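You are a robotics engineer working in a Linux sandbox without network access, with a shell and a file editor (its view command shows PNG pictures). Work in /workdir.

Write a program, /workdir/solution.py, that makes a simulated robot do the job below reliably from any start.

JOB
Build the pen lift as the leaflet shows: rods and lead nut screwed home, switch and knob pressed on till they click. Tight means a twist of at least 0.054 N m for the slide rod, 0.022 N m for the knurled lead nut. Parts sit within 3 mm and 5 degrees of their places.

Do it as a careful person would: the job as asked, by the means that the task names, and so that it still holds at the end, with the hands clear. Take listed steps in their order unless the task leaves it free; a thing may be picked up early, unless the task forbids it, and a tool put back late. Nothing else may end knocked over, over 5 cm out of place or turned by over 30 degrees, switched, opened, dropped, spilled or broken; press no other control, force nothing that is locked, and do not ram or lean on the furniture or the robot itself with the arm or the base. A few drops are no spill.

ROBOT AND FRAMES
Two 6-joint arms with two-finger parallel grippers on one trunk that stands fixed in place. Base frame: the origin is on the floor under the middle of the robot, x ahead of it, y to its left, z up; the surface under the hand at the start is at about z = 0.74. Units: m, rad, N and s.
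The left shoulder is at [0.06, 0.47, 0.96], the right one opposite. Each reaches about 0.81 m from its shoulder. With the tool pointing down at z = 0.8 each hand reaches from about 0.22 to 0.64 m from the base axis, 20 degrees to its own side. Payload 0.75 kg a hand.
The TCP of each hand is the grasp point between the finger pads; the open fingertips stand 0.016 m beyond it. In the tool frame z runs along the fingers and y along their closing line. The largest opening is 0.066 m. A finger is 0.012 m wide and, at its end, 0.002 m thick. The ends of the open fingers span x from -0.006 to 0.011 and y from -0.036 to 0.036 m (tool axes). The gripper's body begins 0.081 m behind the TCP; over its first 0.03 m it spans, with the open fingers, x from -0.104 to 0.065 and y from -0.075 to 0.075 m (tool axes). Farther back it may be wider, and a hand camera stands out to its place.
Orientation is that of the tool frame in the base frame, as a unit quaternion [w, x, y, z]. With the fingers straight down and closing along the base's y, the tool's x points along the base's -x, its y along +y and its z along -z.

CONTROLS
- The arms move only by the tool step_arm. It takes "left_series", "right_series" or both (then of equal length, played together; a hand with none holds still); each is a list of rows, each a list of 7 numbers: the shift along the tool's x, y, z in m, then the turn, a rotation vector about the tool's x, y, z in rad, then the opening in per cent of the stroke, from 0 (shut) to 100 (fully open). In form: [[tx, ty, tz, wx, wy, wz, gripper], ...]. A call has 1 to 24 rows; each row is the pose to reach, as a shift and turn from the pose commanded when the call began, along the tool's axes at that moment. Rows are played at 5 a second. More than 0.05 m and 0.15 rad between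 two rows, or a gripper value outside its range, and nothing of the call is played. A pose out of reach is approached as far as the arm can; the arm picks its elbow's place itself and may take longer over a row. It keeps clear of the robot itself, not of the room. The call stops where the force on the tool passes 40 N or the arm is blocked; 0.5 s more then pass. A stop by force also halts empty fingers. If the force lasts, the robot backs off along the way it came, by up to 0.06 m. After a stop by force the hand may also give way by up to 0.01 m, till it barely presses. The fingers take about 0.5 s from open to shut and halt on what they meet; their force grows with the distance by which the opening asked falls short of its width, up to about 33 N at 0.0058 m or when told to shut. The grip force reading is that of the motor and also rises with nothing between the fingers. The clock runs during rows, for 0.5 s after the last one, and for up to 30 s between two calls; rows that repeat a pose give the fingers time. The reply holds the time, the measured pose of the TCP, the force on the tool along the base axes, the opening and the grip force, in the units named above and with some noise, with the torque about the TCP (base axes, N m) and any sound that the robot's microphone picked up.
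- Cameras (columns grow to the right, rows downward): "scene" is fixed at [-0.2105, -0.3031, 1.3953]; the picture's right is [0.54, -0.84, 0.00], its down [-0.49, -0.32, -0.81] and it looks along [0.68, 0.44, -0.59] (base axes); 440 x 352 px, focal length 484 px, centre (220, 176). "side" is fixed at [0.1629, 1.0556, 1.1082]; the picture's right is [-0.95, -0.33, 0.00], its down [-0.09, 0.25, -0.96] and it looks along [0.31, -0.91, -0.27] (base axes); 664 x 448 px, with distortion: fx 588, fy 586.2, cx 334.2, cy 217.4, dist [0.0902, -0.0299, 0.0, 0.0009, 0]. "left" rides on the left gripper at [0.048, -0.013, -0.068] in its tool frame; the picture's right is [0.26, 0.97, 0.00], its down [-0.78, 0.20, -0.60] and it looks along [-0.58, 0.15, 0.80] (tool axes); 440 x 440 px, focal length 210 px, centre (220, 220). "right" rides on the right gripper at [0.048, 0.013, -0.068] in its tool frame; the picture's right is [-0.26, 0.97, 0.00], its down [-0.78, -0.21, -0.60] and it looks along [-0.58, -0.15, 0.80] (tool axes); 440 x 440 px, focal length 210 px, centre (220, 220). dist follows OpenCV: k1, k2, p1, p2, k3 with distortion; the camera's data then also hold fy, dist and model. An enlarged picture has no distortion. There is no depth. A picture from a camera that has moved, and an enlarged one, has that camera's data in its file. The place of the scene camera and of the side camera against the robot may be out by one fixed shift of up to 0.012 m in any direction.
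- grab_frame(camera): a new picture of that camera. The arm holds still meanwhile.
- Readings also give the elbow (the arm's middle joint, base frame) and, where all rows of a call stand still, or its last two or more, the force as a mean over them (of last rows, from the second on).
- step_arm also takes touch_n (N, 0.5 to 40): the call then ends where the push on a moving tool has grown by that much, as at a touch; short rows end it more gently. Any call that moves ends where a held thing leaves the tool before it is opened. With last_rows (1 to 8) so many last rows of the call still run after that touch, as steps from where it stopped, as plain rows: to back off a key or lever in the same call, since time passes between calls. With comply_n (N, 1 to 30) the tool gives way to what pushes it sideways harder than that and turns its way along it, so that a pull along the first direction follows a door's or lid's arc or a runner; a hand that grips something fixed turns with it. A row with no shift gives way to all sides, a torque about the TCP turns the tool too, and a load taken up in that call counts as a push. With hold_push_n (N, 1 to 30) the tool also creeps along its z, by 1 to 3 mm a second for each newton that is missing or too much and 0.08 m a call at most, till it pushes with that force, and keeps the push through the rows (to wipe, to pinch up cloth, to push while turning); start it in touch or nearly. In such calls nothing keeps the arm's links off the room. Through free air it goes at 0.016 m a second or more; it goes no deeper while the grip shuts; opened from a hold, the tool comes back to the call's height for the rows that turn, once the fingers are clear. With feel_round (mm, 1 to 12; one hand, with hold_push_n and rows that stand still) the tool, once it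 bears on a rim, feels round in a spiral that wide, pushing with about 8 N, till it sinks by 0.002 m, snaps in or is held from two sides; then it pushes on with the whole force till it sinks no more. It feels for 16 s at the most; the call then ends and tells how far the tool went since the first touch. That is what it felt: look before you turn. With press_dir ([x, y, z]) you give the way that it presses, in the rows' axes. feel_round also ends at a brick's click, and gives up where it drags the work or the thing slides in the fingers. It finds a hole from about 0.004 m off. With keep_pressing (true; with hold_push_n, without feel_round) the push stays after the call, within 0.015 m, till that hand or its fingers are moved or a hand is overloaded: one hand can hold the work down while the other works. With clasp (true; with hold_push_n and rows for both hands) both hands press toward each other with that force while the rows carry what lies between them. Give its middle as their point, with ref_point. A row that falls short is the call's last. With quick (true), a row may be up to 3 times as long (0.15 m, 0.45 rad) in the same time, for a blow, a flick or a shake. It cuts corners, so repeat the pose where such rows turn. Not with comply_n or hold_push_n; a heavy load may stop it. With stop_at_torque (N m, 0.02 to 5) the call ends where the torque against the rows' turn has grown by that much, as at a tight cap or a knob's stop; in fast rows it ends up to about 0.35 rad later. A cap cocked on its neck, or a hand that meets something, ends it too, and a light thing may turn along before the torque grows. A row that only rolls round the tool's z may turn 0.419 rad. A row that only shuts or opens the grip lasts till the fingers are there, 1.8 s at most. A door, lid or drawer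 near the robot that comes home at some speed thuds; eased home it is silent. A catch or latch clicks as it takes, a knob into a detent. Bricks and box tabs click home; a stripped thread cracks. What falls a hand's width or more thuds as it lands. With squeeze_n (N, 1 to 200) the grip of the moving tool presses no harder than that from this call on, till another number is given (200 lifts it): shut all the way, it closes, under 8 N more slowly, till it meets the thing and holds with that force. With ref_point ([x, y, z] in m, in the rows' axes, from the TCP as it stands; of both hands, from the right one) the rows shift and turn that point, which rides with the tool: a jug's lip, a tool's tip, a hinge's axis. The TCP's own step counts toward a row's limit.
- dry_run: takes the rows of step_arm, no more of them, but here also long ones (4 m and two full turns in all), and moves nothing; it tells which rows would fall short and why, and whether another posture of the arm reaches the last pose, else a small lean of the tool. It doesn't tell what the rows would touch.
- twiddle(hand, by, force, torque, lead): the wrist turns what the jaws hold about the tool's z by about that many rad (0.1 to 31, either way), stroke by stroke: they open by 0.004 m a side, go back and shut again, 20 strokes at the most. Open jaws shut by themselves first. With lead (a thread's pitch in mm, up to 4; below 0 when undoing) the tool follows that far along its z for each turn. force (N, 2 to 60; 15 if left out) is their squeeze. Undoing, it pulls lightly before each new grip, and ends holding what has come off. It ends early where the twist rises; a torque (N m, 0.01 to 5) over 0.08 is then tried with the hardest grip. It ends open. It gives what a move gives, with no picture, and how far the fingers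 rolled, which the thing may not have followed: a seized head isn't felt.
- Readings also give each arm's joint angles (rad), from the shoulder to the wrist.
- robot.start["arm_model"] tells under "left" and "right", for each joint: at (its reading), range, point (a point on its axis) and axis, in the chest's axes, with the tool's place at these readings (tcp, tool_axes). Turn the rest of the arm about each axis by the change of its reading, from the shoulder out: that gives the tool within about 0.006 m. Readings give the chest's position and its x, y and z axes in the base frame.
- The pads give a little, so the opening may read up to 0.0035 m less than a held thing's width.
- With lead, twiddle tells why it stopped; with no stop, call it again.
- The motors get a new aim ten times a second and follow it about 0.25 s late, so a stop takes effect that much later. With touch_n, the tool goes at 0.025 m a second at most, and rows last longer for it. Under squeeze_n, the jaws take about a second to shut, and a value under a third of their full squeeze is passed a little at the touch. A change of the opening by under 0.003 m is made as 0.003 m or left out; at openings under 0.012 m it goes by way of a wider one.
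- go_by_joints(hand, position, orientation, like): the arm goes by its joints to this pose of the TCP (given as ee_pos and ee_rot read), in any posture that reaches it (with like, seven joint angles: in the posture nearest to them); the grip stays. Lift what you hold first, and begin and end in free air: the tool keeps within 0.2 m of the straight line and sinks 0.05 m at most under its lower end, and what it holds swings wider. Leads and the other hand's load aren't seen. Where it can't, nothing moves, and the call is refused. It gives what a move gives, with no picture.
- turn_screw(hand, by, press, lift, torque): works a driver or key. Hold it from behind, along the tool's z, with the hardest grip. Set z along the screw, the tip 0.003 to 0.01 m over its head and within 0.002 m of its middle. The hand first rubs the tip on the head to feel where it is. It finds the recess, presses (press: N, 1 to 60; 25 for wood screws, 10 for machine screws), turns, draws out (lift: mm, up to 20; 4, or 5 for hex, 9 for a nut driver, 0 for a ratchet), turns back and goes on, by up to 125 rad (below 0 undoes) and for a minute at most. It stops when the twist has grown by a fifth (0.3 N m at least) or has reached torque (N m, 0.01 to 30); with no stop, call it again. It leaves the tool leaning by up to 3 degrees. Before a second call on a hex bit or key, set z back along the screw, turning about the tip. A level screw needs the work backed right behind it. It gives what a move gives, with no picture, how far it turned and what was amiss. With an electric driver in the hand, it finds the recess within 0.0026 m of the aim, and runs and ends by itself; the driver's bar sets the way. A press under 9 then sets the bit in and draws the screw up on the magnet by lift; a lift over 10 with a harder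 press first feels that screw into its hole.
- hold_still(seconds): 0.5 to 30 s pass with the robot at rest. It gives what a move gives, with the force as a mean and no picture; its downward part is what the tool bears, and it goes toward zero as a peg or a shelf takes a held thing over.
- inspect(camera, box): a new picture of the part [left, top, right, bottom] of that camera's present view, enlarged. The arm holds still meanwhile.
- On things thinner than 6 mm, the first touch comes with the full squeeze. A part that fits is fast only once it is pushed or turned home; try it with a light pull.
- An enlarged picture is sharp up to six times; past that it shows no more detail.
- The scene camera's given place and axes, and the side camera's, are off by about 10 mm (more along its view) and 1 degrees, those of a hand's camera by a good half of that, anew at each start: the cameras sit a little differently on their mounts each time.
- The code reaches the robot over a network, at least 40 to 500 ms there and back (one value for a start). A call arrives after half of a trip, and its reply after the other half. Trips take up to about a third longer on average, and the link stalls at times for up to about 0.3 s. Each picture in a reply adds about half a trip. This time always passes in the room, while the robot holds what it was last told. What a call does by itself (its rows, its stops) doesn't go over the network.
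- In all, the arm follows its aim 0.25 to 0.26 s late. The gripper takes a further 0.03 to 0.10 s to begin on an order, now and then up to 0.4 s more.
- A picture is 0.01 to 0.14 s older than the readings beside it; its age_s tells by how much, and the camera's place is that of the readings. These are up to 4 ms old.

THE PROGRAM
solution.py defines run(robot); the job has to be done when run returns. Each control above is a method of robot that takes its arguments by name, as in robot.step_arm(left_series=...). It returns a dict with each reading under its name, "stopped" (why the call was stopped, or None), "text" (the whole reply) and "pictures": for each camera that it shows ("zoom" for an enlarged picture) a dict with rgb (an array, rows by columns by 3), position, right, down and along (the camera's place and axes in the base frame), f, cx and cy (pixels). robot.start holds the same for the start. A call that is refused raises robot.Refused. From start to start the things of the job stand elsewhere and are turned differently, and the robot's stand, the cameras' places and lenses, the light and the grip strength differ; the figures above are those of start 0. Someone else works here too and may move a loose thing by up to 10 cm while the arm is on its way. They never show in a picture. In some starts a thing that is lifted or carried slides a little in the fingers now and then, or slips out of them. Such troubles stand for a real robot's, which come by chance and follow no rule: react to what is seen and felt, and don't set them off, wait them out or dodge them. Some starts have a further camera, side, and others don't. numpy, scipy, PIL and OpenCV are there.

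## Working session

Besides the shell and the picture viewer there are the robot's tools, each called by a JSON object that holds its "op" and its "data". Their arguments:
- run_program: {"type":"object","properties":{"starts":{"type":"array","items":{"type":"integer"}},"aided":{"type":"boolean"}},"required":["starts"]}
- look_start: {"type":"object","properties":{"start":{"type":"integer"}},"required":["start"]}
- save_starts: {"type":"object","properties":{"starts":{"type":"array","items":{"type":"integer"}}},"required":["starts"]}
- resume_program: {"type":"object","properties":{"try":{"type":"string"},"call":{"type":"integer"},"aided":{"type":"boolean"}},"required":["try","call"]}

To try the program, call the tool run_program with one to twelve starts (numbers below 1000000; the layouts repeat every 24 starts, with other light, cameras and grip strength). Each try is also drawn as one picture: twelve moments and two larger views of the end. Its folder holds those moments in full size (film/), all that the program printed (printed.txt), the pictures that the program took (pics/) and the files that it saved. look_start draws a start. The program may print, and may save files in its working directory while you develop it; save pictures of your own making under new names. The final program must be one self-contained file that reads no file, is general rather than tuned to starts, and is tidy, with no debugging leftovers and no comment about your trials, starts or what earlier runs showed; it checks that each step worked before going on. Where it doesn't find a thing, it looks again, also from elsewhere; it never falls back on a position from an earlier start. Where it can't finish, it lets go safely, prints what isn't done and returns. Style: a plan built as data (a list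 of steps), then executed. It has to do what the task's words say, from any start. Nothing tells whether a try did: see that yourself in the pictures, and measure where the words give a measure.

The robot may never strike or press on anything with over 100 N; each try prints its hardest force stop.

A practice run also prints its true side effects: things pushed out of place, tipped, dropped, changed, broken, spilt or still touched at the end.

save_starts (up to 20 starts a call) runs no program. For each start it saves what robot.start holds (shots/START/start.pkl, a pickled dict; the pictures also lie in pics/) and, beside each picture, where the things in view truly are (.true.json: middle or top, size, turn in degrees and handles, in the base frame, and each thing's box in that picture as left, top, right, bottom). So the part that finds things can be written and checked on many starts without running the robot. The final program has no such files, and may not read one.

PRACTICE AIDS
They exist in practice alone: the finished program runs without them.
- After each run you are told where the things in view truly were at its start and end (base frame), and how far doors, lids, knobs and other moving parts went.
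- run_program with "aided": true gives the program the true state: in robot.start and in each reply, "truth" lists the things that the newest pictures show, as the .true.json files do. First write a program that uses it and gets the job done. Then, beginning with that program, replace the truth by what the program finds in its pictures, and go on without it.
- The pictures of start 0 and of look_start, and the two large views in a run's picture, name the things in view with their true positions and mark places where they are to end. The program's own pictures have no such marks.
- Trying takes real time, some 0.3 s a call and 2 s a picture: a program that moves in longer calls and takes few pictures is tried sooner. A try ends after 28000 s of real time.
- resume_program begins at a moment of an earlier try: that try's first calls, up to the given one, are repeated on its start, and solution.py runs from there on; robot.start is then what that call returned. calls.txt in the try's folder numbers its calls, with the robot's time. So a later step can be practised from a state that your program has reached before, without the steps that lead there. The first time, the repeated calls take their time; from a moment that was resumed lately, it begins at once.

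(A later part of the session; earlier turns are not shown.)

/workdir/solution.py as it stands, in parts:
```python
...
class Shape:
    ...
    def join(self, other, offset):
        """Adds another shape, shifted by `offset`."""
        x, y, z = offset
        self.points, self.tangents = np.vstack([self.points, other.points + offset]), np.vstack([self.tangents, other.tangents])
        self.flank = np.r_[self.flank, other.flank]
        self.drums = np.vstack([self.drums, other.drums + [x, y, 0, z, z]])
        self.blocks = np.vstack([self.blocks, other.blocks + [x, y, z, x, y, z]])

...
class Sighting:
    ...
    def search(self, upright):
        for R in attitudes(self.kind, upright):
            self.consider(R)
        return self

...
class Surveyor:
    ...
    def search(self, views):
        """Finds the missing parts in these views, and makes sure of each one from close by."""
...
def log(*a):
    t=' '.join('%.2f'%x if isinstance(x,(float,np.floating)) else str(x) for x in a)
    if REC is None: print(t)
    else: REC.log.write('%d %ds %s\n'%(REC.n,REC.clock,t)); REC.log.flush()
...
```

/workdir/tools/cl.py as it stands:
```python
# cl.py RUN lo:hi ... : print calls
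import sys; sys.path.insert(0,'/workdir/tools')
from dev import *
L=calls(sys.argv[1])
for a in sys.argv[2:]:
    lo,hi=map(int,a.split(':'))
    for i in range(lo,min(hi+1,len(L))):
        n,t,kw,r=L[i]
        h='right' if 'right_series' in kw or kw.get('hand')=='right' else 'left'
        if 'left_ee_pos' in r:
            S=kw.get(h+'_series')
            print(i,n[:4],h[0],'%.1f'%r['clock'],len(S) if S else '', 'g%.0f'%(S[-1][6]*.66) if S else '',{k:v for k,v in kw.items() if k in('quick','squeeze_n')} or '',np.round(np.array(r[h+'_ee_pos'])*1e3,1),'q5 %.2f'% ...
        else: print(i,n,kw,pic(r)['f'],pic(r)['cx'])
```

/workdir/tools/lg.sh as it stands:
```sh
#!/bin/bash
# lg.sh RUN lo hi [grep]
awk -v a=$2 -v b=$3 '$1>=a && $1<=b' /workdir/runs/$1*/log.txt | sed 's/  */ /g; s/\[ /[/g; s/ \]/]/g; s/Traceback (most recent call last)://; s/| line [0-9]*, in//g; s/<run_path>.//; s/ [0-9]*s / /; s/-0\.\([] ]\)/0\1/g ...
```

View /workdir/view/m.png

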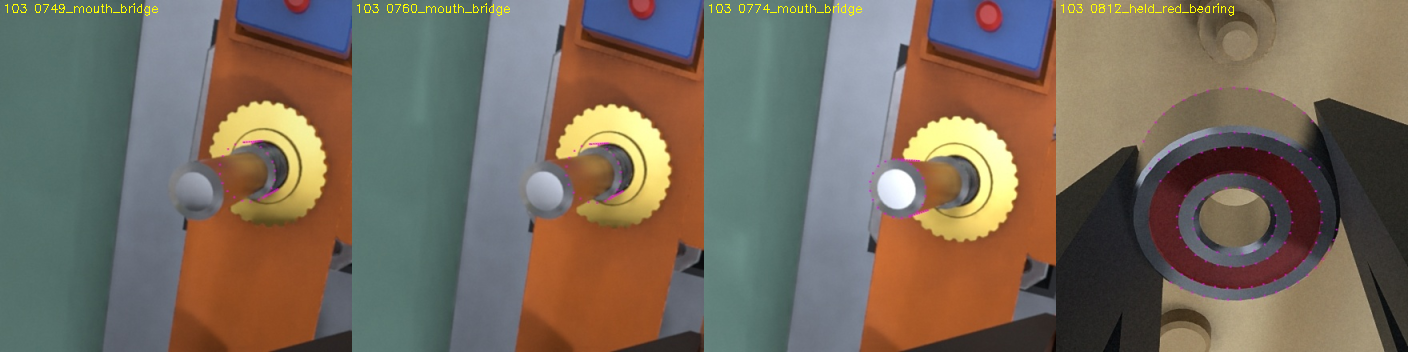

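{"op": "run_program", "data": {"starts": [96,98,124,101,102,106,108,114]}}

```text
start 96: the program ran to its end; ended at 1786 s after 823 calls; force stops 0; side effects: none; picture: runs/031_start96/film.png
truly, at the start (base frame, m): pen lift base middle [0.507, 0.233, 0.755], turned -102.0 degrees; lead screw motor middle [0.67, 0.546, 0.817], turned -27.0 degrees; pen carriage middle [0.373, 0.44, 0.759], turned -90.0 degrees; stop sleeve middle [0.504, 0.496, 0.766], turned -147.0 degrees; linear bearing middle [0.298, -0.144, 0.754], turned -13.0 degrees; rubber bumper middle [0.47, 0.058, 0.754], turned -90.0 degrees; stop sleeve middle [0.443, 0.473, 0.766], turned -90.0 degrees; linear bearing middle [0.409, -0.076, 0.763], turned 63.0 degrees; rubber bumper middle [0.47, 0.0, 0.754], turned -90.0 degrees; top bridge middle [0.406, 0.055, 0.763], turned -153.0 degrees; red-sealed bearing middle [0.47, -0.056, 0.758], turned -90.0 degrees; plotter pen middle [0.447, 0.386, 0.803], turned -90.0 degrees; copper pen weight middle [0.609, 0.165, 0.747], turned -172.0 degrees; slide rod middle [0.511, 0.453, 0.81], turned -90.0 degrees; slide rod middle [0.511, 0.388, 0.81], turned -90.0 degrees; knurled lead nut middle [0.272, -0.073, 0.748], turned 53.0 degrees
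truly, at the end (base frame, m): pen lift base middle [0.505, 0.233, 0.755], turned -101.0 degrees; lead screw motor middle [0.515, 0.23, 0.831], turned -102.0 degrees; pen carriage middle [0.495, 0.234, 0.814], turned -101.0 degrees; stop sleeve middle [0.505, 0.18, 0.787], turned 75.0 degrees; linear bearing middle [0.525, 0.281, 0.823], turned 45.0 degrees; rubber bumper middle [0.525, 0.282, 0.842], turned 174.0 degrees; stop sleeve middle [0.525, 0.282, 0.787], turned 124.0 degrees; linear bearing middle [0.505, 0.18, 0.823], turned 113.0 degrees; rubber bumper middle [0.505, 0.18, 0.842], turned -52.0 degrees; top bridge middle [0.516, 0.231, 0.881], turned -101.0 degrees; red-sealed bearing middle [0.515, 0.231, 0.886], turned 60.0 degrees; plotter pen middle [0.474, 0.239, 0.812], turned 169.0 degrees; copper pen weight middle [0.473, 0.239, 0.833], turned -42.0 degrees; slide rod middle [0.505, 0.18, 0.824], turned 100.0 degrees; slide rod middle [0.525, 0.282, 0.824], turned 123.0 degrees; knurled lead nut middle [0.515, 0.23, 0.828], turned 113.0 degrees
Step 2: the motor is in place.
Step 3: the slide rod is in place.
Step 3: the slide rod is in place.
Step 4: the stop sleeve is in place.
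Step 4: the stop sleeve is in place.
Step 5: the carriage is in place.
Step 6: the linear bearing is in place.
Step 6: the linear bearing is in place.
Step 7: the lead nut is in place.
Step 7: the switch is in place.
Step 8: the bumper is in place.
Step 8: the bumper is in place.
Step 9: the bridge is in place.
Step 10: the red bearing is in place.
Step 11: the knob is in place.
Step 12: the pen is in place.
Step 13: the weight is in place.

start 98: the program ran to its end; ended at 2202 s after 980 calls; force stops 2, the hardest at 40 N; side effects: none; picture: runs/031_start98/film.png
truly, at the start (base frame, m): pen lift base middle [0.529, 0.044, 0.755], turned -92.0 degrees; lead screw motor middle [0.463, 0.475, 0.817], turned 111.0 degrees; pen carriage middle [0.428, 0.281, 0.759], turned -95.0 degrees; stop sleeve middle [0.57, 0.312, 0.766], turned -82.0 degrees; linear bearing middle [0.32, -0.024, 0.754], turned -57.0 degrees; rubber bumper middle [0.59, -0.136, 0.754], turned 101.0 degrees; stop sleeve middle [0.501, 0.307, 0.766], turned -95.0 degrees; linear bearing middle [0.698, -0.215, 0.754], turned 129.0 degrees; rubber bumper middle [0.52, -0.15, 0.754], turned -90.0 degrees; top bridge middle [0.631, 0.04, 0.746], turned -90.0 degrees; red-sealed bearing middle [0.52, -0.206, 0.758], turned -90.0 degrees; plotter pen middle [0.498, 0.22, 0.803], turned -95.0 degrees; copper pen weight middle [0.393, -0.137, 0.756], turned -6.0 degrees; slide rod middle [0.567, 0.281, 0.81], turned -95.0 degrees; slide rod middle [0.562, 0.217, 0.81], turned -95.0 degrees; knurled lead nut middle [0.534, -0.345, 0.748], turned 151.0 degrees
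truly, at the end (base frame, m): pen lift base middle [0.41, 0.09, 0.755], turned -90.0 degrees; lead screw motor middle [0.42, 0.09, 0.831], turned -91.0 degrees; pen carriage middle [0.399, 0.091, 0.814], turned -90.0 degrees; stop sleeve middle [0.419, 0.143, 0.787], turned 137.0 degrees; linear bearing middle [0.42, 0.039, 0.822], turned -7.0 degrees; rubber bumper middle [0.419, 0.143, 0.842], turned 0.0 degrees; stop sleeve middle [0.42, 0.039, 0.787], turned 55.0 degrees; linear bearing middle [0.419, 0.142, 0.822], turned 101.0 degrees; rubber bumper middle [0.42, 0.039, 0.842], turned -100.0 degrees; top bridge middle [0.631, 0.04, 0.746], turned -90.0 degrees; red-sealed bearing middle [0.52, -0.206, 0.758], turned -90.0 degrees; plotter pen middle [0.497, 0.221, 0.803], turned -95.0 degrees; copper pen weight middle [0.392, -0.137, 0.756], turned -6.0 degrees; slide rod middle [0.419, 0.142, 0.824], turned 84.0 degrees; slide rod middle [0.42, 0.038, 0.824], turned -96.0 degrees; knurled lead nut middle [0.42, 0.09, 0.828], turned -146.0 degrees
Trying again: the left arm was stopped: stopped in row 3 (left hand): the force on the tool passed its limit at 40 N (the readings are from after the stop); the commanded pose is now the measured one.
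Trying again: the left arm was stopped: stopped in row 4 (left hand): the force on the tool passed its limit at 40 N (the readings are from after the stop); the commanded pose is now the measured one.
Step 2: the motor is in place.
Step 3: the slide rod is in place.
Step 3: the slide rod is in place.
Step 4: the stop sleeve is in place.
Step 4: the stop sleeve is in place.
Step 5: the carriage is in place.
Step 6: the linear bearing is in place.
Step 6: the linear bearing is in place.
Step 7: the lead nut is in place.
Step 7: the switch is in place.
Step 8: the bumper is in place.
Step 8: the bumper is in place.
Trying again: there is no room to take the bridge.
Trying again: there is no room to take the bridge.
Trying again: there is no room to take the bridge.
Trying again: there is no room to take the bridge.
Trying again: there is no room to take the bridge.
Trying again: there is no room to take the bridge.
Trying again: there is no room to take the bridge.
Trying again: there is no room to take the bridge.
Trying again: there is no room to take the bridge.
Trying again: there is no room to take the bridge.
Trying again: there is no room to take the bridge.
Trying again: there is no room to take the bridge.
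Trying again: there is no room to take the bridge.
Trying again: there is no room to take the bridge.
Stopping: there is no room to take the bridge. Not fitted: bridge, red bearing, knob, pen, weight.

start 124: the program ran to its end; ended at 1784 s after 866 calls; force stops 0; side effects: none; picture: runs/031_start124/film.png
truly, at the start (base frame, m): pen lift base middle [0.512, 0.207, 0.755], turned -88.0 degrees; lead screw motor middle [0.465, 0.615, 0.817], turned -58.0 degrees; pen carriage middle [0.37, 0.434, 0.759], turned -92.0 degrees; stop sleeve middle [0.602, 0.421, 0.757], turned 72.0 degrees; linear bearing middle [0.301, -0.168, 0.754], turned -131.0 degrees; rubber bumper middle [0.604, -0.002, 0.745], turned -7.0 degrees; stop sleeve middle [0.441, 0.465, 0.766], turned -92.0 degrees; linear bearing middle [0.306, 0.154, 0.754], turned -172.0 degrees; rubber bumper middle [0.47, 0.0, 0.754], turned -90.0 degrees; top bridge middle [0.405, 0.07, 0.76], turned -90.0 degrees; red-sealed bearing middle [0.47, -0.056, 0.758], turned -90.0 degrees; plotter pen middle [0.443, 0.378, 0.803], turned -92.0 degrees; copper pen weight middle [0.342, -0.081, 0.756], turned -7.0 degrees; slide rod middle [0.509, 0.443, 0.81], turned -92.0 degrees; slide rod middle [0.507, 0.378, 0.81], turned -92.0 degrees; knurled lead nut middle [0.621, -0.151, 0.748], turned 65.0 degrees
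truly, at the end (base frame, m): pen lift base middle [0.512, 0.208, 0.755], turned -88.0 degrees; lead screw motor middle [0.523, 0.208, 0.831], turned -89.0 degrees; pen carriage middle [0.502, 0.208, 0.814], turned -88.0 degrees; stop sleeve middle [0.524, 0.156, 0.787], turned 100.0 degrees; linear bearing middle [0.521, 0.26, 0.823], turned -54.0 degrees; rubber bumper middle [0.52, 0.26, 0.842], turned -72.0 degrees; stop sleeve middle [0.52, 0.26, 0.787], turned -12.0 degrees; linear bearing middle [0.524, 0.156, 0.823], turned 103.0 degrees; rubber bumper middle [0.524, 0.156, 0.842], turned -54.0 degrees; top bridge middle [0.522, 0.208, 0.881], turned 92.0 degrees; red-sealed bearing middle [0.522, 0.208, 0.886], turned 92.0 degrees; plotter pen middle [0.481, 0.207, 0.812], turned 180.0 degrees; copper pen weight middle [0.481, 0.207, 0.833], turned 34.0 degrees; slide rod middle [0.524, 0.156, 0.824], turned 113.0 degrees; slide rod middle [0.52, 0.26, 0.824], turned 112.0 degrees; knurled lead nut middle [0.523, 0.208, 0.828], turned 174.0 degrees
Step 2: the motor is in place.
Step 3: the slide rod is in place.
Step 3: the slide rod is in place.
Step 4: the stop sleeve is in place.
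Step 4: the stop sleeve is in place.
Step 5: the carriage is in place.
Step 6: the linear bearing is in place.
Step 6: the linear bearing is in place.
Step 7: the lead nut is in place.
Step 7: the switch is in place.
Step 8: the bumper is in place.
Step 8: the bumper is in place.
Step 9: the bridge is in place.
Step 10: the red bearing is in place.
Step 11: the knob is in place.
Step 12: the pen is in place.
Step 13: the weight is in place.

start 101: the program ran to its end; ended at 2156 s after 1061 calls; force stops 0; side effects: none; picture: runs/031_start101/film.png
truly, at the start (base frame, m): pen lift base middle [0.465, 0.105, 0.755], turned -95.0 degrees; lead screw motor middle [0.548, 0.148, 0.761], turned 95.0 degrees; pen carriage middle [0.379, 0.435, 0.759], turned 104.0 degrees; stop sleeve middle [0.629, 0.292, 0.757], turned 89.0 degrees; linear bearing middle [0.298, 0.12, 0.754], turned 76.0 degrees; rubber bumper middle [0.553, -0.166, 0.751], turned 157.0 degrees; stop sleeve middle [0.458, 0.375, 0.766], turned -90.0 degrees; linear bearing middle [0.48, -0.292, 0.754], turned 129.0 degrees; top bridge middle [0.43, -0.079, 0.764], turned 136.0 degrees; red-sealed bearing middle [0.458, -0.165, 0.758], turned -95.0 degrees; plotter pen middle [0.462, 0.288, 0.803], turned -90.0 degrees; copper pen weight middle [0.362, -0.241, 0.752], turned -3.0 degrees; slide rod middle [0.526, 0.355, 0.81], turned -90.0 degrees; slide rod middle [0.526, 0.29, 0.81], turned -90.0 degrees; knurled lead nut middle [0.559, 0.105, 0.748], turned -171.0 degrees; plunger switch middle [0.612, -0.166, 0.749], turned 8.0 degrees
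truly, at the end (base frame, m): pen lift base middle [0.453, 0.12, 0.755], turned -95.0 degrees; lead screw motor middle [0.463, 0.119, 0.831], turned -96.0 degrees; pen carriage middle [0.442, 0.12, 0.814], turned -95.0 degrees; stop sleeve middle [0.458, 0.067, 0.787], turned 125.0 degrees; linear bearing middle [0.458, 0.067, 0.823], turned 120.0 degrees; rubber bumper middle [0.467, 0.171, 0.842], turned 75.0 degrees; stop sleeve middle [0.467, 0.171, 0.787], turned 25.0 degrees; linear bearing middle [0.467, 0.17, 0.823], turned 119.0 degrees; rubber bumper middle [0.458, 0.067, 0.842], turned 115.0 degrees; top bridge middle [0.463, 0.119, 0.881], turned 85.0 degrees; red-sealed bearing middle [0.463, 0.119, 0.886], turned -129.0 degrees; plotter pen middle [0.42, 0.122, 0.811], turned 179.0 degrees; copper pen weight middle [0.42, 0.123, 0.833], turned -159.0 degrees; slide rod middle [0.458, 0.067, 0.824], turned 86.0 degrees; slide rod middle [0.467, 0.17, 0.824], turned 108.0 degrees; knurled lead nut middle [0.463, 0.119, 0.828], turned -102.0 degrees
Step 2: the motor is in place.
Step 3: the slide rod is in place.
Step 3: the slide rod is in place.
Step 4: the stop sleeve is in place.
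Step 4: the stop sleeve is in place.
Step 5: the carriage is in place.
Step 6: the linear bearing is in place.
Step 6: the linear bearing is in place.
Step 7: the lead nut is in place.
Step 7: the switch is in place.
Step 8: the bumper is in place.
Step 8: the bumper is in place.
Step 9: the bridge is in place.
Step 10: the red bearing is in place.
Step 11: the knob is in place.
Step 12: the pen is in place.
Step 13: the weight is in place.

start 102: the program ran to its end; ended at 2182 s after 969 calls; force stops 0; side effects: none; picture: runs/031_start102/film.png
truly, at the start (base frame, m): pen lift base middle [0.444, 0.182, 0.755], turned -92.0 degrees; lead screw motor middle [0.536, 0.533, 0.817], turned 151.0 degrees; pen carriage middle [0.302, 0.412, 0.759], turned -99.0 degrees; stop sleeve middle [0.62, 0.439, 0.757], turned -146.0 degrees; linear bearing middle [0.581, -0.152, 0.754], turned 133.0 degrees; rubber bumper middle [0.418, 0.065, 0.745], turned 99.0 degrees; stop sleeve middle [0.377, 0.433, 0.766], turned -99.0 degrees; linear bearing middle [0.499, 0.056, 0.754], turned -163.0 degrees; rubber bumper middle [0.42, -0.05, 0.754], turned -90.0 degrees; top bridge middle [0.404, -0.028, 0.764], turned 151.0 degrees; red-sealed bearing middle [0.42, -0.106, 0.758], turned -90.0 degrees; plotter pen middle [0.367, 0.347, 0.803], turned -99.0 degrees; copper pen weight middle [0.347, -0.26, 0.747], turned 163.0 degrees; slide rod middle [0.441, 0.402, 0.81], turned -99.0 degrees; slide rod middle [0.431, 0.338, 0.81], turned -99.0 degrees; knurled lead nut middle [0.299, -0.134, 0.757], turned -165.0 degrees
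truly, at the end (base frame, m): pen lift base middle [0.444, 0.182, 0.755], turned -92.0 degrees; lead screw motor middle [0.454, 0.181, 0.831], turned -92.0 degrees; pen carriage middle [0.433, 0.183, 0.814], turned -92.0 degrees; stop sleeve middle [0.452, 0.13, 0.787], turned -114.0 degrees; linear bearing middle [0.456, 0.234, 0.823], turned -7.0 degrees; rubber bumper middle [0.452, 0.13, 0.842], turned 177.0 degrees; stop sleeve middle [0.455, 0.234, 0.787], turned -3.0 degrees; linear bearing middle [0.452, 0.13, 0.823], turned -147.0 degrees; rubber bumper middle [0.456, 0.234, 0.842], turned 160.0 degrees; top bridge middle [0.454, 0.182, 0.881], turned 88.0 degrees; red-sealed bearing middle [0.454, 0.181, 0.886], turned 10.0 degrees; plotter pen middle [0.412, 0.184, 0.812], turned 169.0 degrees; copper pen weight middle [0.412, 0.184, 0.833], turned 100.0 degrees; slide rod middle [0.456, 0.234, 0.824], turned 95.0 degrees; slide rod middle [0.452, 0.13, 0.824], turned 100.0 degrees; knurled lead nut middle [0.454, 0.181, 0.828], turned -43.0 degrees
Step 2: the motor is in place.
Step 3: the slide rod is in place.
Trying again: the thread of the slide rod has not caught.
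Step 3: the slide rod is in place.
Step 4: the stop sleeve is in place.
Step 4: the stop sleeve is in place.
Step 5: the carriage is in place.
Step 6: the linear bearing is in place.
Step 6: the linear bearing is in place.
Step 7: the lead nut is in place.
Step 7: the switch is in place.
Step 8: the bumper is in place.
Step 8: the bumper is in place.
Step 9: the bridge is in place.
Step 10: the red bearing is in place.
Step 11: the knob is in place.
Step 12: the pen is in place.
Step 13: the weight is in place.

start 106: the program ran to its end; ended at 1663 s after 900 calls; force stops 0; side effects: none; picture: runs/031_start106/film.png
truly, at the start (base frame, m): pen lift base middle [0.475, 0.223, 0.755], turned -86.0 degrees; lead screw motor middle [0.448, 0.612, 0.817], turned 70.0 degrees; pen carriage middle [0.379, 0.429, 0.759], turned -90.0 degrees; stop sleeve middle [0.572, 0.592, 0.757], turned 179.0 degrees; linear bearing middle [0.584, -0.117, 0.749], turned -90.0 degrees; rubber bumper middle [0.588, 0.219, 0.745], turned 60.0 degrees; stop sleeve middle [0.45, 0.462, 0.766], turned -90.0 degrees; linear bearing middle [0.523, -0.099, 0.763], turned -3.0 degrees; rubber bumper middle [0.47, 0.0, 0.754], turned -90.0 degrees; top bridge middle [0.382, 0.072, 0.76], turned 90.0 degrees; red-sealed bearing middle [0.47, -0.056, 0.758], turned -90.0 degrees; plotter pen middle [0.453, 0.375, 0.803], turned -90.0 degrees; copper pen weight middle [0.353, -0.136, 0.754], turned -130.0 degrees; slide rod middle [0.518, 0.442, 0.81], turned -90.0 degrees; slide rod middle [0.517, 0.377, 0.81], turned -90.0 degrees; knurled lead nut middle [0.609, -0.167, 0.748], turned -13.0 degrees
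truly, at the end (base frame, m): pen lift base middle [0.472, 0.223, 0.755], turned -86.0 degrees; lead screw motor middle [0.482, 0.223, 0.831], turned -87.0 degrees; pen carriage middle [0.462, 0.221, 0.814], turned -86.0 degrees; stop sleeve middle [0.486, 0.171, 0.787], turned -177.0 degrees; linear bearing middle [0.479, 0.275, 0.823], turned 15.0 degrees; rubber bumper middle [0.485, 0.172, 0.842], turned 133.0 degrees; stop sleeve middle [0.479, 0.276, 0.787], turned 131.0 degrees; linear bearing middle [0.486, 0.171, 0.823], turned -25.0 degrees; rubber bumper middle [0.478, 0.275, 0.842], turned -53.0 degrees; top bridge middle [0.482, 0.223, 0.881], turned 94.0 degrees; red-sealed bearing middle [0.482, 0.224, 0.886], turned -165.0 degrees; plotter pen middle [0.44, 0.22, 0.812], turned -176.0 degrees; copper pen weight middle [0.44, 0.22, 0.833], turned -98.0 degrees; slide rod middle [0.485, 0.172, 0.824], turned 116.0 degrees; slide rod middle [0.479, 0.275, 0.824], turned 118.0 degrees; knurled lead nut middle [0.482, 0.223, 0.828], turned 129.0 degrees
Step 2: the motor is in place.
Step 3: the slide rod is in place.
Step 3: the slide rod is in place.
Step 4: the stop sleeve is in place.
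Step 4: the stop sleeve is in place.
Trying again: the left arm was stopped: stopped in row 6 (left hand): the held thing left the tool; the commanded pose is now the measured one.
Step 5: the carriage is in place.
Step 6: the linear bearing is in place.
Step 6: the linear bearing is in place.
Step 7: the lead nut is in place.
Step 7: the switch is in place.
Step 8: the bumper is in place.
Step 8: the bumper is in place.
Step 9: the bridge is in place.
Step 10: the red bearing is in place.
Step 11: the knob is in place.
Step 12: the pen is in place.
Step 13: the weight is in place.

start 108: the program ran to its end; ended at 1934 s after 954 calls; force stops 0; side effects: none; picture: runs/031_start108/film.png
truly, at the start (base frame, m): pen lift base middle [0.425, 0.288, 0.755], turned -80.0 degrees; lead screw motor middle [0.527, 0.678, 0.817], turned -156.0 degrees; pen carriage middle [0.337, 0.492, 0.759], turned -90.0 degrees; stop sleeve middle [0.593, 0.566, 0.757], turned 52.0 degrees; linear bearing middle [0.293, -0.04, 0.763], turned -115.0 degrees; rubber bumper middle [0.339, -0.136, 0.745], turned -109.0 degrees; stop sleeve middle [0.408, 0.525, 0.766], turned -90.0 degrees; linear bearing middle [0.535, -0.063, 0.749], turned 90.0 degrees; rubber bumper middle [0.42, 0.05, 0.754], turned -90.0 degrees; top bridge middle [0.494, 0.116, 0.76], turned 47.0 degrees; red-sealed bearing middle [0.42, -0.006, 0.758], turned -90.0 degrees; plotter pen middle [0.412, 0.438, 0.803], turned -90.0 degrees; copper pen weight middle [0.583, -0.108, 0.747], turned 32.0 degrees; slide rod middle [0.476, 0.505, 0.81], turned -90.0 degrees; slide rod middle [0.476, 0.44, 0.81], turned -90.0 degrees; knurled lead nut middle [0.283, -0.084, 0.753], turned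 97.0 degrees
truly, at the end (base frame, m): pen lift base middle [0.42, 0.288, 0.755], turned -79.0 degrees; lead screw motor middle [0.43, 0.29, 0.831], turned -80.0 degrees; pen carriage middle [0.41, 0.287, 0.814], turned -80.0 degrees; stop sleeve middle [0.439, 0.239, 0.787], turned 56.0 degrees; linear bearing middle [0.439, 0.239, 0.823], turned -91.0 degrees; rubber bumper middle [0.42, 0.341, 0.842], turned -25.0 degrees; stop sleeve middle [0.42, 0.341, 0.787], turned -70.0 degrees; linear bearing middle [0.421, 0.341, 0.823], turned 44.0 degrees; rubber bumper middle [0.439, 0.239, 0.842], turned -2.0 degrees; top bridge middle [0.43, 0.29, 0.881], turned 101.0 degrees; red-sealed bearing middle [0.43, 0.29, 0.886], turned -147.0 degrees; plotter pen middle [0.388, 0.283, 0.812], turned -169.0 degrees; copper pen weight middle [0.388, 0.284, 0.833], turned 100.0 degrees; slide rod middle [0.44, 0.239, 0.824], turned 102.0 degrees; slide rod middle [0.421, 0.341, 0.824], turned 125.0 degrees; knurled lead nut middle [0.43, 0.29, 0.828], turned 155.0 degrees
Step 2: the motor is in place.
Step 3: the slide rod is in place.
Step 3: the slide rod is in place.
Step 4: the stop sleeve is in place.
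Step 4: the stop sleeve is in place.
Step 5: the carriage is in place.
Step 6: the linear bearing is in place.
Step 6: the linear bearing is in place.
Trying again: the lead nut is not where it was.
Step 7: the lead nut is in place.
Step 7: the switch is in place.
Step 8: the bumper is in place.
Step 8: the bumper is in place.
Step 9: the bridge is in place.
Step 10: the red bearing is in place.
Step 11: the knob is in place.
Step 12: the pen is in place.
Step 13: the weight is in place.

start 114: the program ran to its end; ended at 1801 s after 926 calls; force stops 0; side effects: none; picture: runs/031_start114/film.png
truly, at the start (base frame, m): pen lift base middle [0.457, 0.184, 0.755], turned -76.0 degrees; lead screw motor middle [0.4, 0.519, 0.826], turned -6.0 degrees; pen carriage middle [0.324, 0.403, 0.759], turned -92.0 degrees; stop sleeve middle [0.597, 0.442, 0.757], turned -80.0 degrees; linear bearing middle [0.572, -0.166, 0.754], turned 156.0 degrees; rubber bumper middle [0.517, -0.014, 0.75], turned 36.0 degrees; stop sleeve middle [0.396, 0.434, 0.766], turned -92.0 degrees; linear bearing middle [0.301, -0.153, 0.763], turned 171.0 degrees; rubber bumper middle [0.42, -0.05, 0.754], turned -90.0 degrees; top bridge middle [0.37, -0.011, 0.759], turned -120.0 degrees; red-sealed bearing middle [0.42, -0.106, 0.758], turned -90.0 degrees; plotter pen middle [0.397, 0.346, 0.803], turned -92.0 degrees; copper pen weight middle [0.449, 0.051, 0.752], turned 79.0 degrees; slide rod middle [0.463, 0.411, 0.81], turned -92.0 degrees; slide rod middle [0.461, 0.346, 0.81], turned -92.0 degrees; knurled lead nut middle [0.508, 0.03, 0.757], turned -29.0 degrees
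truly, at the end (base frame, m): pen lift base middle [0.454, 0.185, 0.755], turned -75.0 degrees; lead screw motor middle [0.464, 0.187, 0.831], turned -76.0 degrees; pen carriage middle [0.443, 0.182, 0.814], turned -75.0 degrees; stop sleeve middle [0.45, 0.238, 0.787], turned -15.0 degrees; linear bearing middle [0.45, 0.238, 0.823], turned 71.0 degrees; rubber bumper middle [0.451, 0.237, 0.842], turned 89.0 degrees; stop sleeve middle [0.476, 0.137, 0.787], turned -161.0 degrees; linear bearing middle [0.477, 0.137, 0.823], turned -87.0 degrees; rubber bumper middle [0.476, 0.137, 0.842], turned -19.0 degrees; top bridge middle [0.464, 0.187, 0.881], turned -75.0 degrees; red-sealed bearing middle [0.464, 0.187, 0.886], turned -25.0 degrees; plotter pen middle [0.422, 0.177, 0.812], turned -169.0 degrees; copper pen weight middle [0.422, 0.177, 0.833], turned 26.0 degrees; slide rod middle [0.477, 0.137, 0.824], turned 102.0 degrees; slide rod middle [0.45, 0.238, 0.824], turned 101.0 degrees; knurled lead nut middle [0.464, 0.187, 0.828], turned -23.0 degrees
Step 2: the motor is in place.
Step 3: the slide rod is in place.
Step 3: the slide rod is in place.
Step 4: the stop sleeve is in place.
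Step 4: the stop sleeve is in place.
Step 5: the carriage is in place.
Step 6: the linear bearing is in place.
Step 6: the linear bearing is in place.
Step 7: the lead nut is in place.
Step 7: the switch is in place.
Step 8: the bumper is in place.
Step 8: the bumper is in place.
Step 9: the bridge is in place.
Step 10: the red bearing is in place.
Step 11: the knob is in place.
Step 12: the pen is in place.
Step 13: the weight is in place.
```

```bash
cd /workdir; cp solution.py /tmp/sol_031.py; cp -r src /tmp/src_031; tail -25 /tmp/mon.txt | awk 'NR%3==0' | tr '\n' ';'; echo; cat > tools/sum.py <<'E'
import sys,glob,re,collections,numpy as np
for d in sorted(glob.glob(f'/workdir/runs/{sys.argv[1]}*')):
    T=open(d+'/log.txt').read().split('\n'); out=[]; tw=[]
    for l in T:
        m=re.search(r'turned (\S+) \[.*\] (\S+) (\S+)',l)
        if m: tw.append([float(x) for x in m.groups()])
        m=re.search(r'placed (slide rod|lead nut) ',l)
        if m and tw:
            a=np.array(tw); tw=[]; pre=a[(a[:,0]<6.0)]; out.append('%.1f:%.2f/%.2f'%(a[-1,0],a[-5:,1].mean(),pre[:,1].mean() if len(pre) else -1))
    heard=collections.Counter(re.findall(r"'heard': '([^']*)'",'\n'.join(T)))
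    pl=[(m[0][:3],float(m[1]),float(m[2].split()[-1])) for m in re.findall(r'placed (\D+) sup (\S+) n \d+ \[([^\]]*)\]','\n'.join(T))]
    print(d.split('start')[1],*out,dict(heard),[p for p in pl if p[0] in('swi','kno')],'min',min(pl,key=lambda p:p[1]) if pl else '', 'again',sum('again' in l and 'down' not in l for l in T),T[-2][-22:])
E
python3 tools/sum.py 031; W=140 tools/lg.sh 031_start98 0 260 | grep -A22 "pick base" | cut -c1-140 | head -40
```

```text
101 6.4:0.13/0.03 6.4:0.12/0.04 6.4:0.15/0.04 6.4:0.10/0.12 {'snap': 2} [('swi', 0.79, 0.0), ('kno', 0.67, 0.5)] min ('red', 0.54, -1.4) again 1 5s END cpu 218 mem 324
102 6.4:0.12/0.01 6.4:0.09/0.06 6.5:0.11/0.05 {'snap': 2} [('swi', 0.79, 0.4), ('kno', 0.68, 0.3)] min ('red', 0.55, -1.3) again 0 1s END cpu 191 mem 325
106 6.4:0.13/0.06 6.4:0.09/0.02 6.5:0.17/0.06 {'snap': 2} [('swi', 0.82, 0.1), ('kno', 0.68, 0.6)] min ('lin', 0.64, -0.6) again 0 2s END cpu 170 mem 324
108 6.5:0.13/0.06 6.5:0.12/0.04 6.4:0.11/0.02 6.4:0.09/0.08 {'snap': 2} [('swi', 0.8, -0.0), ('kno', 0.64, 0.6)] min ('lea', 0.62, 0.9) again 1 3s END cpu 194 mem 318
114 6.4:0.09/0.03 6.4:0.10/0.02 6.4:0.11/0.03 6.4:0.13/0.11 {'snap': 2} [('swi', 0.79, 0.3), ('kno', 0.7, 0.2)] min ('lea', 0.6, 1.8) again 1 1s END cpu 190 mem 318
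124 6.4:0.11/0.03 6.4:0.09/0.02 6.5:0.10/0.02 {'snap': 2} [('swi', 0.81, 0.1), ('kno', 0.7, 0.6)] min ('lea', 0.59, 1.2) again 0 3s END cpu 157 mem 318
96 6.6:0.09/0.03 6.4:0.10/0.03 6.6:0.09/0.03 {'snap': 2} [('swi', 0.77, 0.4), ('kno', 0.67, 0.7)] min ('red', 0.54, -1.0) again 0 6s END cpu 159 mem 324
98 6.4:0.11/0.05 6.4:0.11/0.00 6.5:0.10/0.01 {'snap': 1} [('swi', 0.8, 0.2)] min ('lin', 0.65, -0.2) again 0 1s END cpu 205 mem 324
121 == pick base left cost 1.37 lean 20.00 tilt 0.00
125 hover base sup 0.85 n 310 [-1.6 -0.6 0.4] [-0.1 -0.3 -0.1]
129 gripped [-0.4 -0.1 -0.9] 50.70 32.80
131 ** step_arm {'stopped': 'stopped in row 3 (left hand): the force on the tool passed its limit at 40 N (the readings are from after the s
131   attempt  prepare  glide  follow  play | Trouble: the left arm was stopped: stopped in row 3 (left hand): the force on the tool passed 
138 front sup 0.67 n 503 [-1.9 2.5 0] [0 0 0.5]
138 == pick base left cost 1.23 lean 20.00 tilt 0.00
141 hover base sup 0.85 n 304 [-1.4 -0.2 0.3] [-0.1 -0.3 -0.1]
146 gripped [0.1 0.2 -1.2] 50.70 32.60
148 ** step_arm {'stopped': 'stopped in row 4 (left hand): the force on the tool passed its limit at 40 N (the readings are from after the s
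148   attempt  prepare  glide  follow  play | Trouble: the left arm was stopped: stopped in row 4 (left hand): the force on the tool passed 
155 front sup 0.66 n 509 [-1.8 1.8 0.1] [0 0 0.1]
155 == pick base left cost 1.10 lean 20.00 tilt 0.00
158 hover base sup 0.85 n 305 [-1.4 -0.5 0.4] [-0.1 -0.3 -0.1]
160 miss left 0 [-0.3 1 -2.6]
161 miss left 1 [-0.4 0.9 -2.6]
163 gripped [-0.2 0.1 -1.2] 50.70 33.00
172 front sup 0.67 n 502 [7.3 3.3 0.1] [0 0 1]
172 SAVED 0 at call 172 cpu 125 mem 324
172 == pick motor left cost 0.01 lean 0.00 tilt 0.00
175 hover motor sup 0.59 n 427 [-0.5 -0.2 -0.9] [0.1 -0.4 0.6]
178 gripped [-0.2 -0.6 -0.1] 7.10 32.30
180 held motor sup 0.59 n 313 [-0.2 0.2 -1] [-0.1 -0.5 0.3]
183 held motor sup 0.61 n 311 [0 0 0] [0 0 0]
184 whole sup 0.85 n 289 [-0.1 0 -0.5] [0 0 -0.1]
185 mouth motor sup 0.51 n 101 [0.2 -0.1 0] [0 0 0.1]
189 over entry [0 0 0.6]
190 entered 7.40 [0.6 -0.9 0.9]
191 wiggled [-1.7 0.5 -5]
192 down [-1 0.3 1.6]
198 front sup 0.69 n 427 [-0.3 0 0.1] [0 0 0]
199 placed motor sup 0.71 n 384 [0.9 -0.3 0.5] [0.1 -0.6 -0.7]
199 SAVED 1 at call 199 cpu 127 mem 324
199 == pick slide rod left cost 0.01 lean 0.00 tilt 0.00
203 hover slide rod sup 0.74 n 141 [-0.7 0.1 0.8] [-0.5 -0.6 0]tail: cannot open '/tmp/mon.txt' for reading: No such file or directory
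```

```bash
cd /workdir; ls -t view | head -60 | tr '\n' ' '; ls view | grep -i -E "leaf|sheet"
```

```text
m.png m1.png found2.pkl found14.pkl found10.pkl found21.pkl found18.pkl found12.pkl found23.pkl found11.pkl found22.pkl found9.pkl found20.pkl found8.pkl found19.pkl found7.pkl found6.pkl found17.pkl found5.pkl found16.pkl found4.pkl found15.pkl found3.pkl found13.pkl found1.pkl found0.pkl leaflet.pkl m2.png cal.pkl ba.pkl leaf.png leaf.png
leaflet.pkl
```

View /workdir/view/leaf.png

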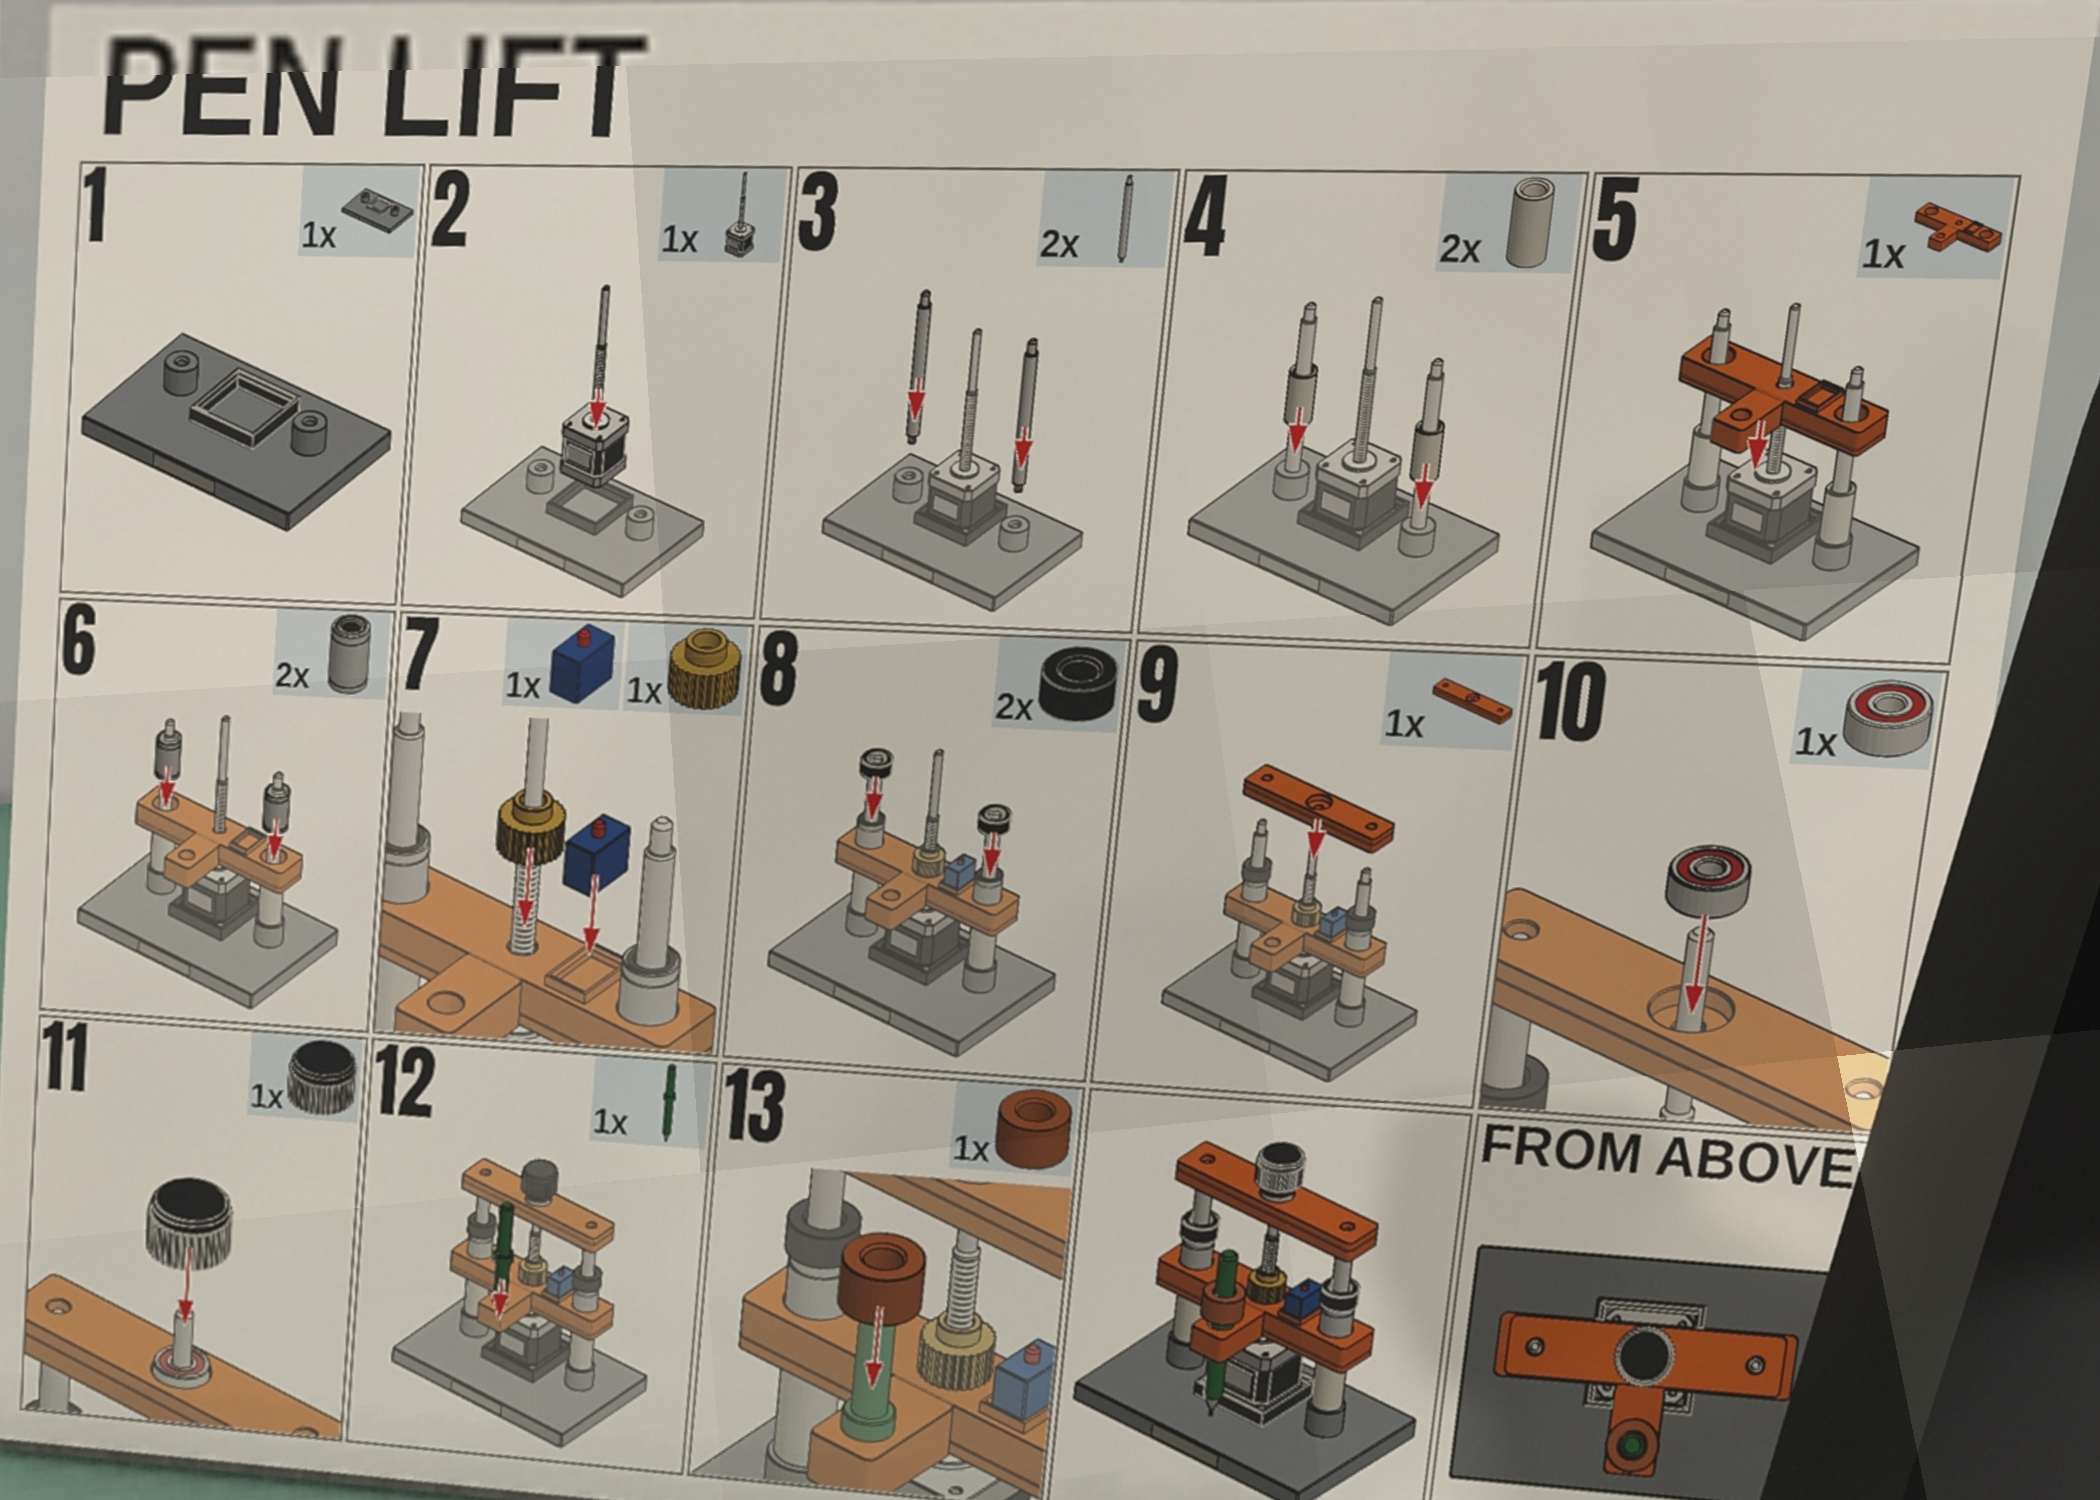

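```bash
cd /workdir; python3 tools/cl.py 031_start98 128:132 163:167; for s in 101 108 114; do grep -B1 -A14 " again" runs/031_start$s/log.txt | grep -v drift | sed 's/  */ /g' | cut -c1-90 | awk 'NR<4||NR>9'; done
```

```text
128 step l 257.4 5 g66  [530.6  44.2 769.2] q5 -2.28 w 65.6 0.0 [15.5, -16.5, 9.3] 0.06 
129 step l 259.2 3 g0  [531.   44.8 769.2] q5 -2.27 w 50.7 32.8 [-4.9, 4.4, 6.6] -0.01 
130 step l 261.2 5 g0  [529.1  45.9 769.7] q5 -2.27 w 50.7 33.2 [4.6, -4.7, -15.3] 0.19 
131 step l 262.8 24 g0  [527.5  47.  769.4] q5 -2.27 w 50.7 33.1 [-23.2, 24.6, -0.1] -0.35 stopped in row 3 (left hand): the force on the tool passed i
132 inspect {'camera': 'scene', 'box': [206, 166, 282, 241]} 1647.3 107.4
163 step l 334.0 3 g0  [524.5  48.5 769.5] q5 -2.25 w 50.7 33.0 [-1.9, 0.2, -0.2] 0.03 
164 step l 336.0 5 g0  [523.5  49.2 769.8] q5 -2.25 w 50.7 33.1 [7.4, -6.9, -9.4] -0.01 
165 step l 341.7 24 g0  [445.3  80.8 770.5] q5 -2.02 w 50.7 33.3 [21.0, -17.2, -10.2] -0.02 
166 step l 344.8 11 g0  [410.7  91.7 770.8] q5 -1.93 w 50.7 33.0 [18.9, -16.9, -11.1] 0.14 
167 step l 346.7 5 g0  [410.6  91.7 770.6] q5 -1.93 w 50.7 32.5 [-4.7, 13.2, 4.3] -0.06 
694 1412s placed lead nut sup 0.57 n 145 [-0.2 0.1 1.6] [ 0.2 0.9 -0.1]
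694 1412s again 1.59 True
700 1428s turned 5.13 [0.1 0.3 1.3] -0.01 0.04
724 1474s turned 6.13 [1.2 0.5 0.6] 0.11 0.02
727 1479s turned 6.18 [ 1.6 -0.3 1.2] 0.08 -0.05
730 1485s turned 6.24 [ 0.9 -0.5 1.3] 0.07 -0.11
733 1490s turned 6.29 [ 0.2 -1.2 1. ] 0.06 0.04
736 1495s turned 6.35 [ 1. -1.2 0.6] 0.16 -0.04
739 1500s turned 6.40 [ 0.6 -1.2 0.7] 0.13 -0.06
619 1276s placed lead nut sup 0.63 n 153 [-0.5 -0.1 1.8] [-0. 0.6 -0.1]
619 1276s again 1.84 True
625 1291s turned 4.92 [-0.4 0.5 0.7] -0.02 0.00
650 1339s turned 6.11 [1.5 0.3 1.6] 0.17 -0.06
653 1344s turned 6.16 [ 1.5 -0. 1.7] 0.18 -0.02
656 1349s turned 6.22 [ 1.4 -0. 1.6] 0.09 0.02
659 1354s turned 6.27 [1.2 0. 1.3] 0.08 -0.03
662 1359s turned 6.33 [0.8 0.3 1.2] 0.08 0.01
665 1364s turned 6.38 [-0.3 1. 1.3] 0.11 -0.01
593 1150s placed lead nut sup 0.60 n 150 [-0.4 -0. 1.8] [-0.1 0.9 -0.1]
593 1150s again 1.76 True
599 1165s turned 5.00 [ 0.3 -0.1 1.7] 0.04 0.03
624 1210s turned 6.13 [-0.3 -0.5 0.5] 0.15 0.03
627 1215s turned 6.18 [-0.4 -0.8 0.3] 0.16 0.03
630 1220s turned 6.24 [ 0.2 -0.7 -0.1] 0.12 0.06
633 1225s turned 6.29 [-0.3 -2.2 -0. ] 0.13 0.02
636 1230s turned 6.35 [-1.5 -0.5 -0.3] 0.13 0.06
639 1235s turned 6.40 [-1.1 -0.4 0.1] 0.11 0.00
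```

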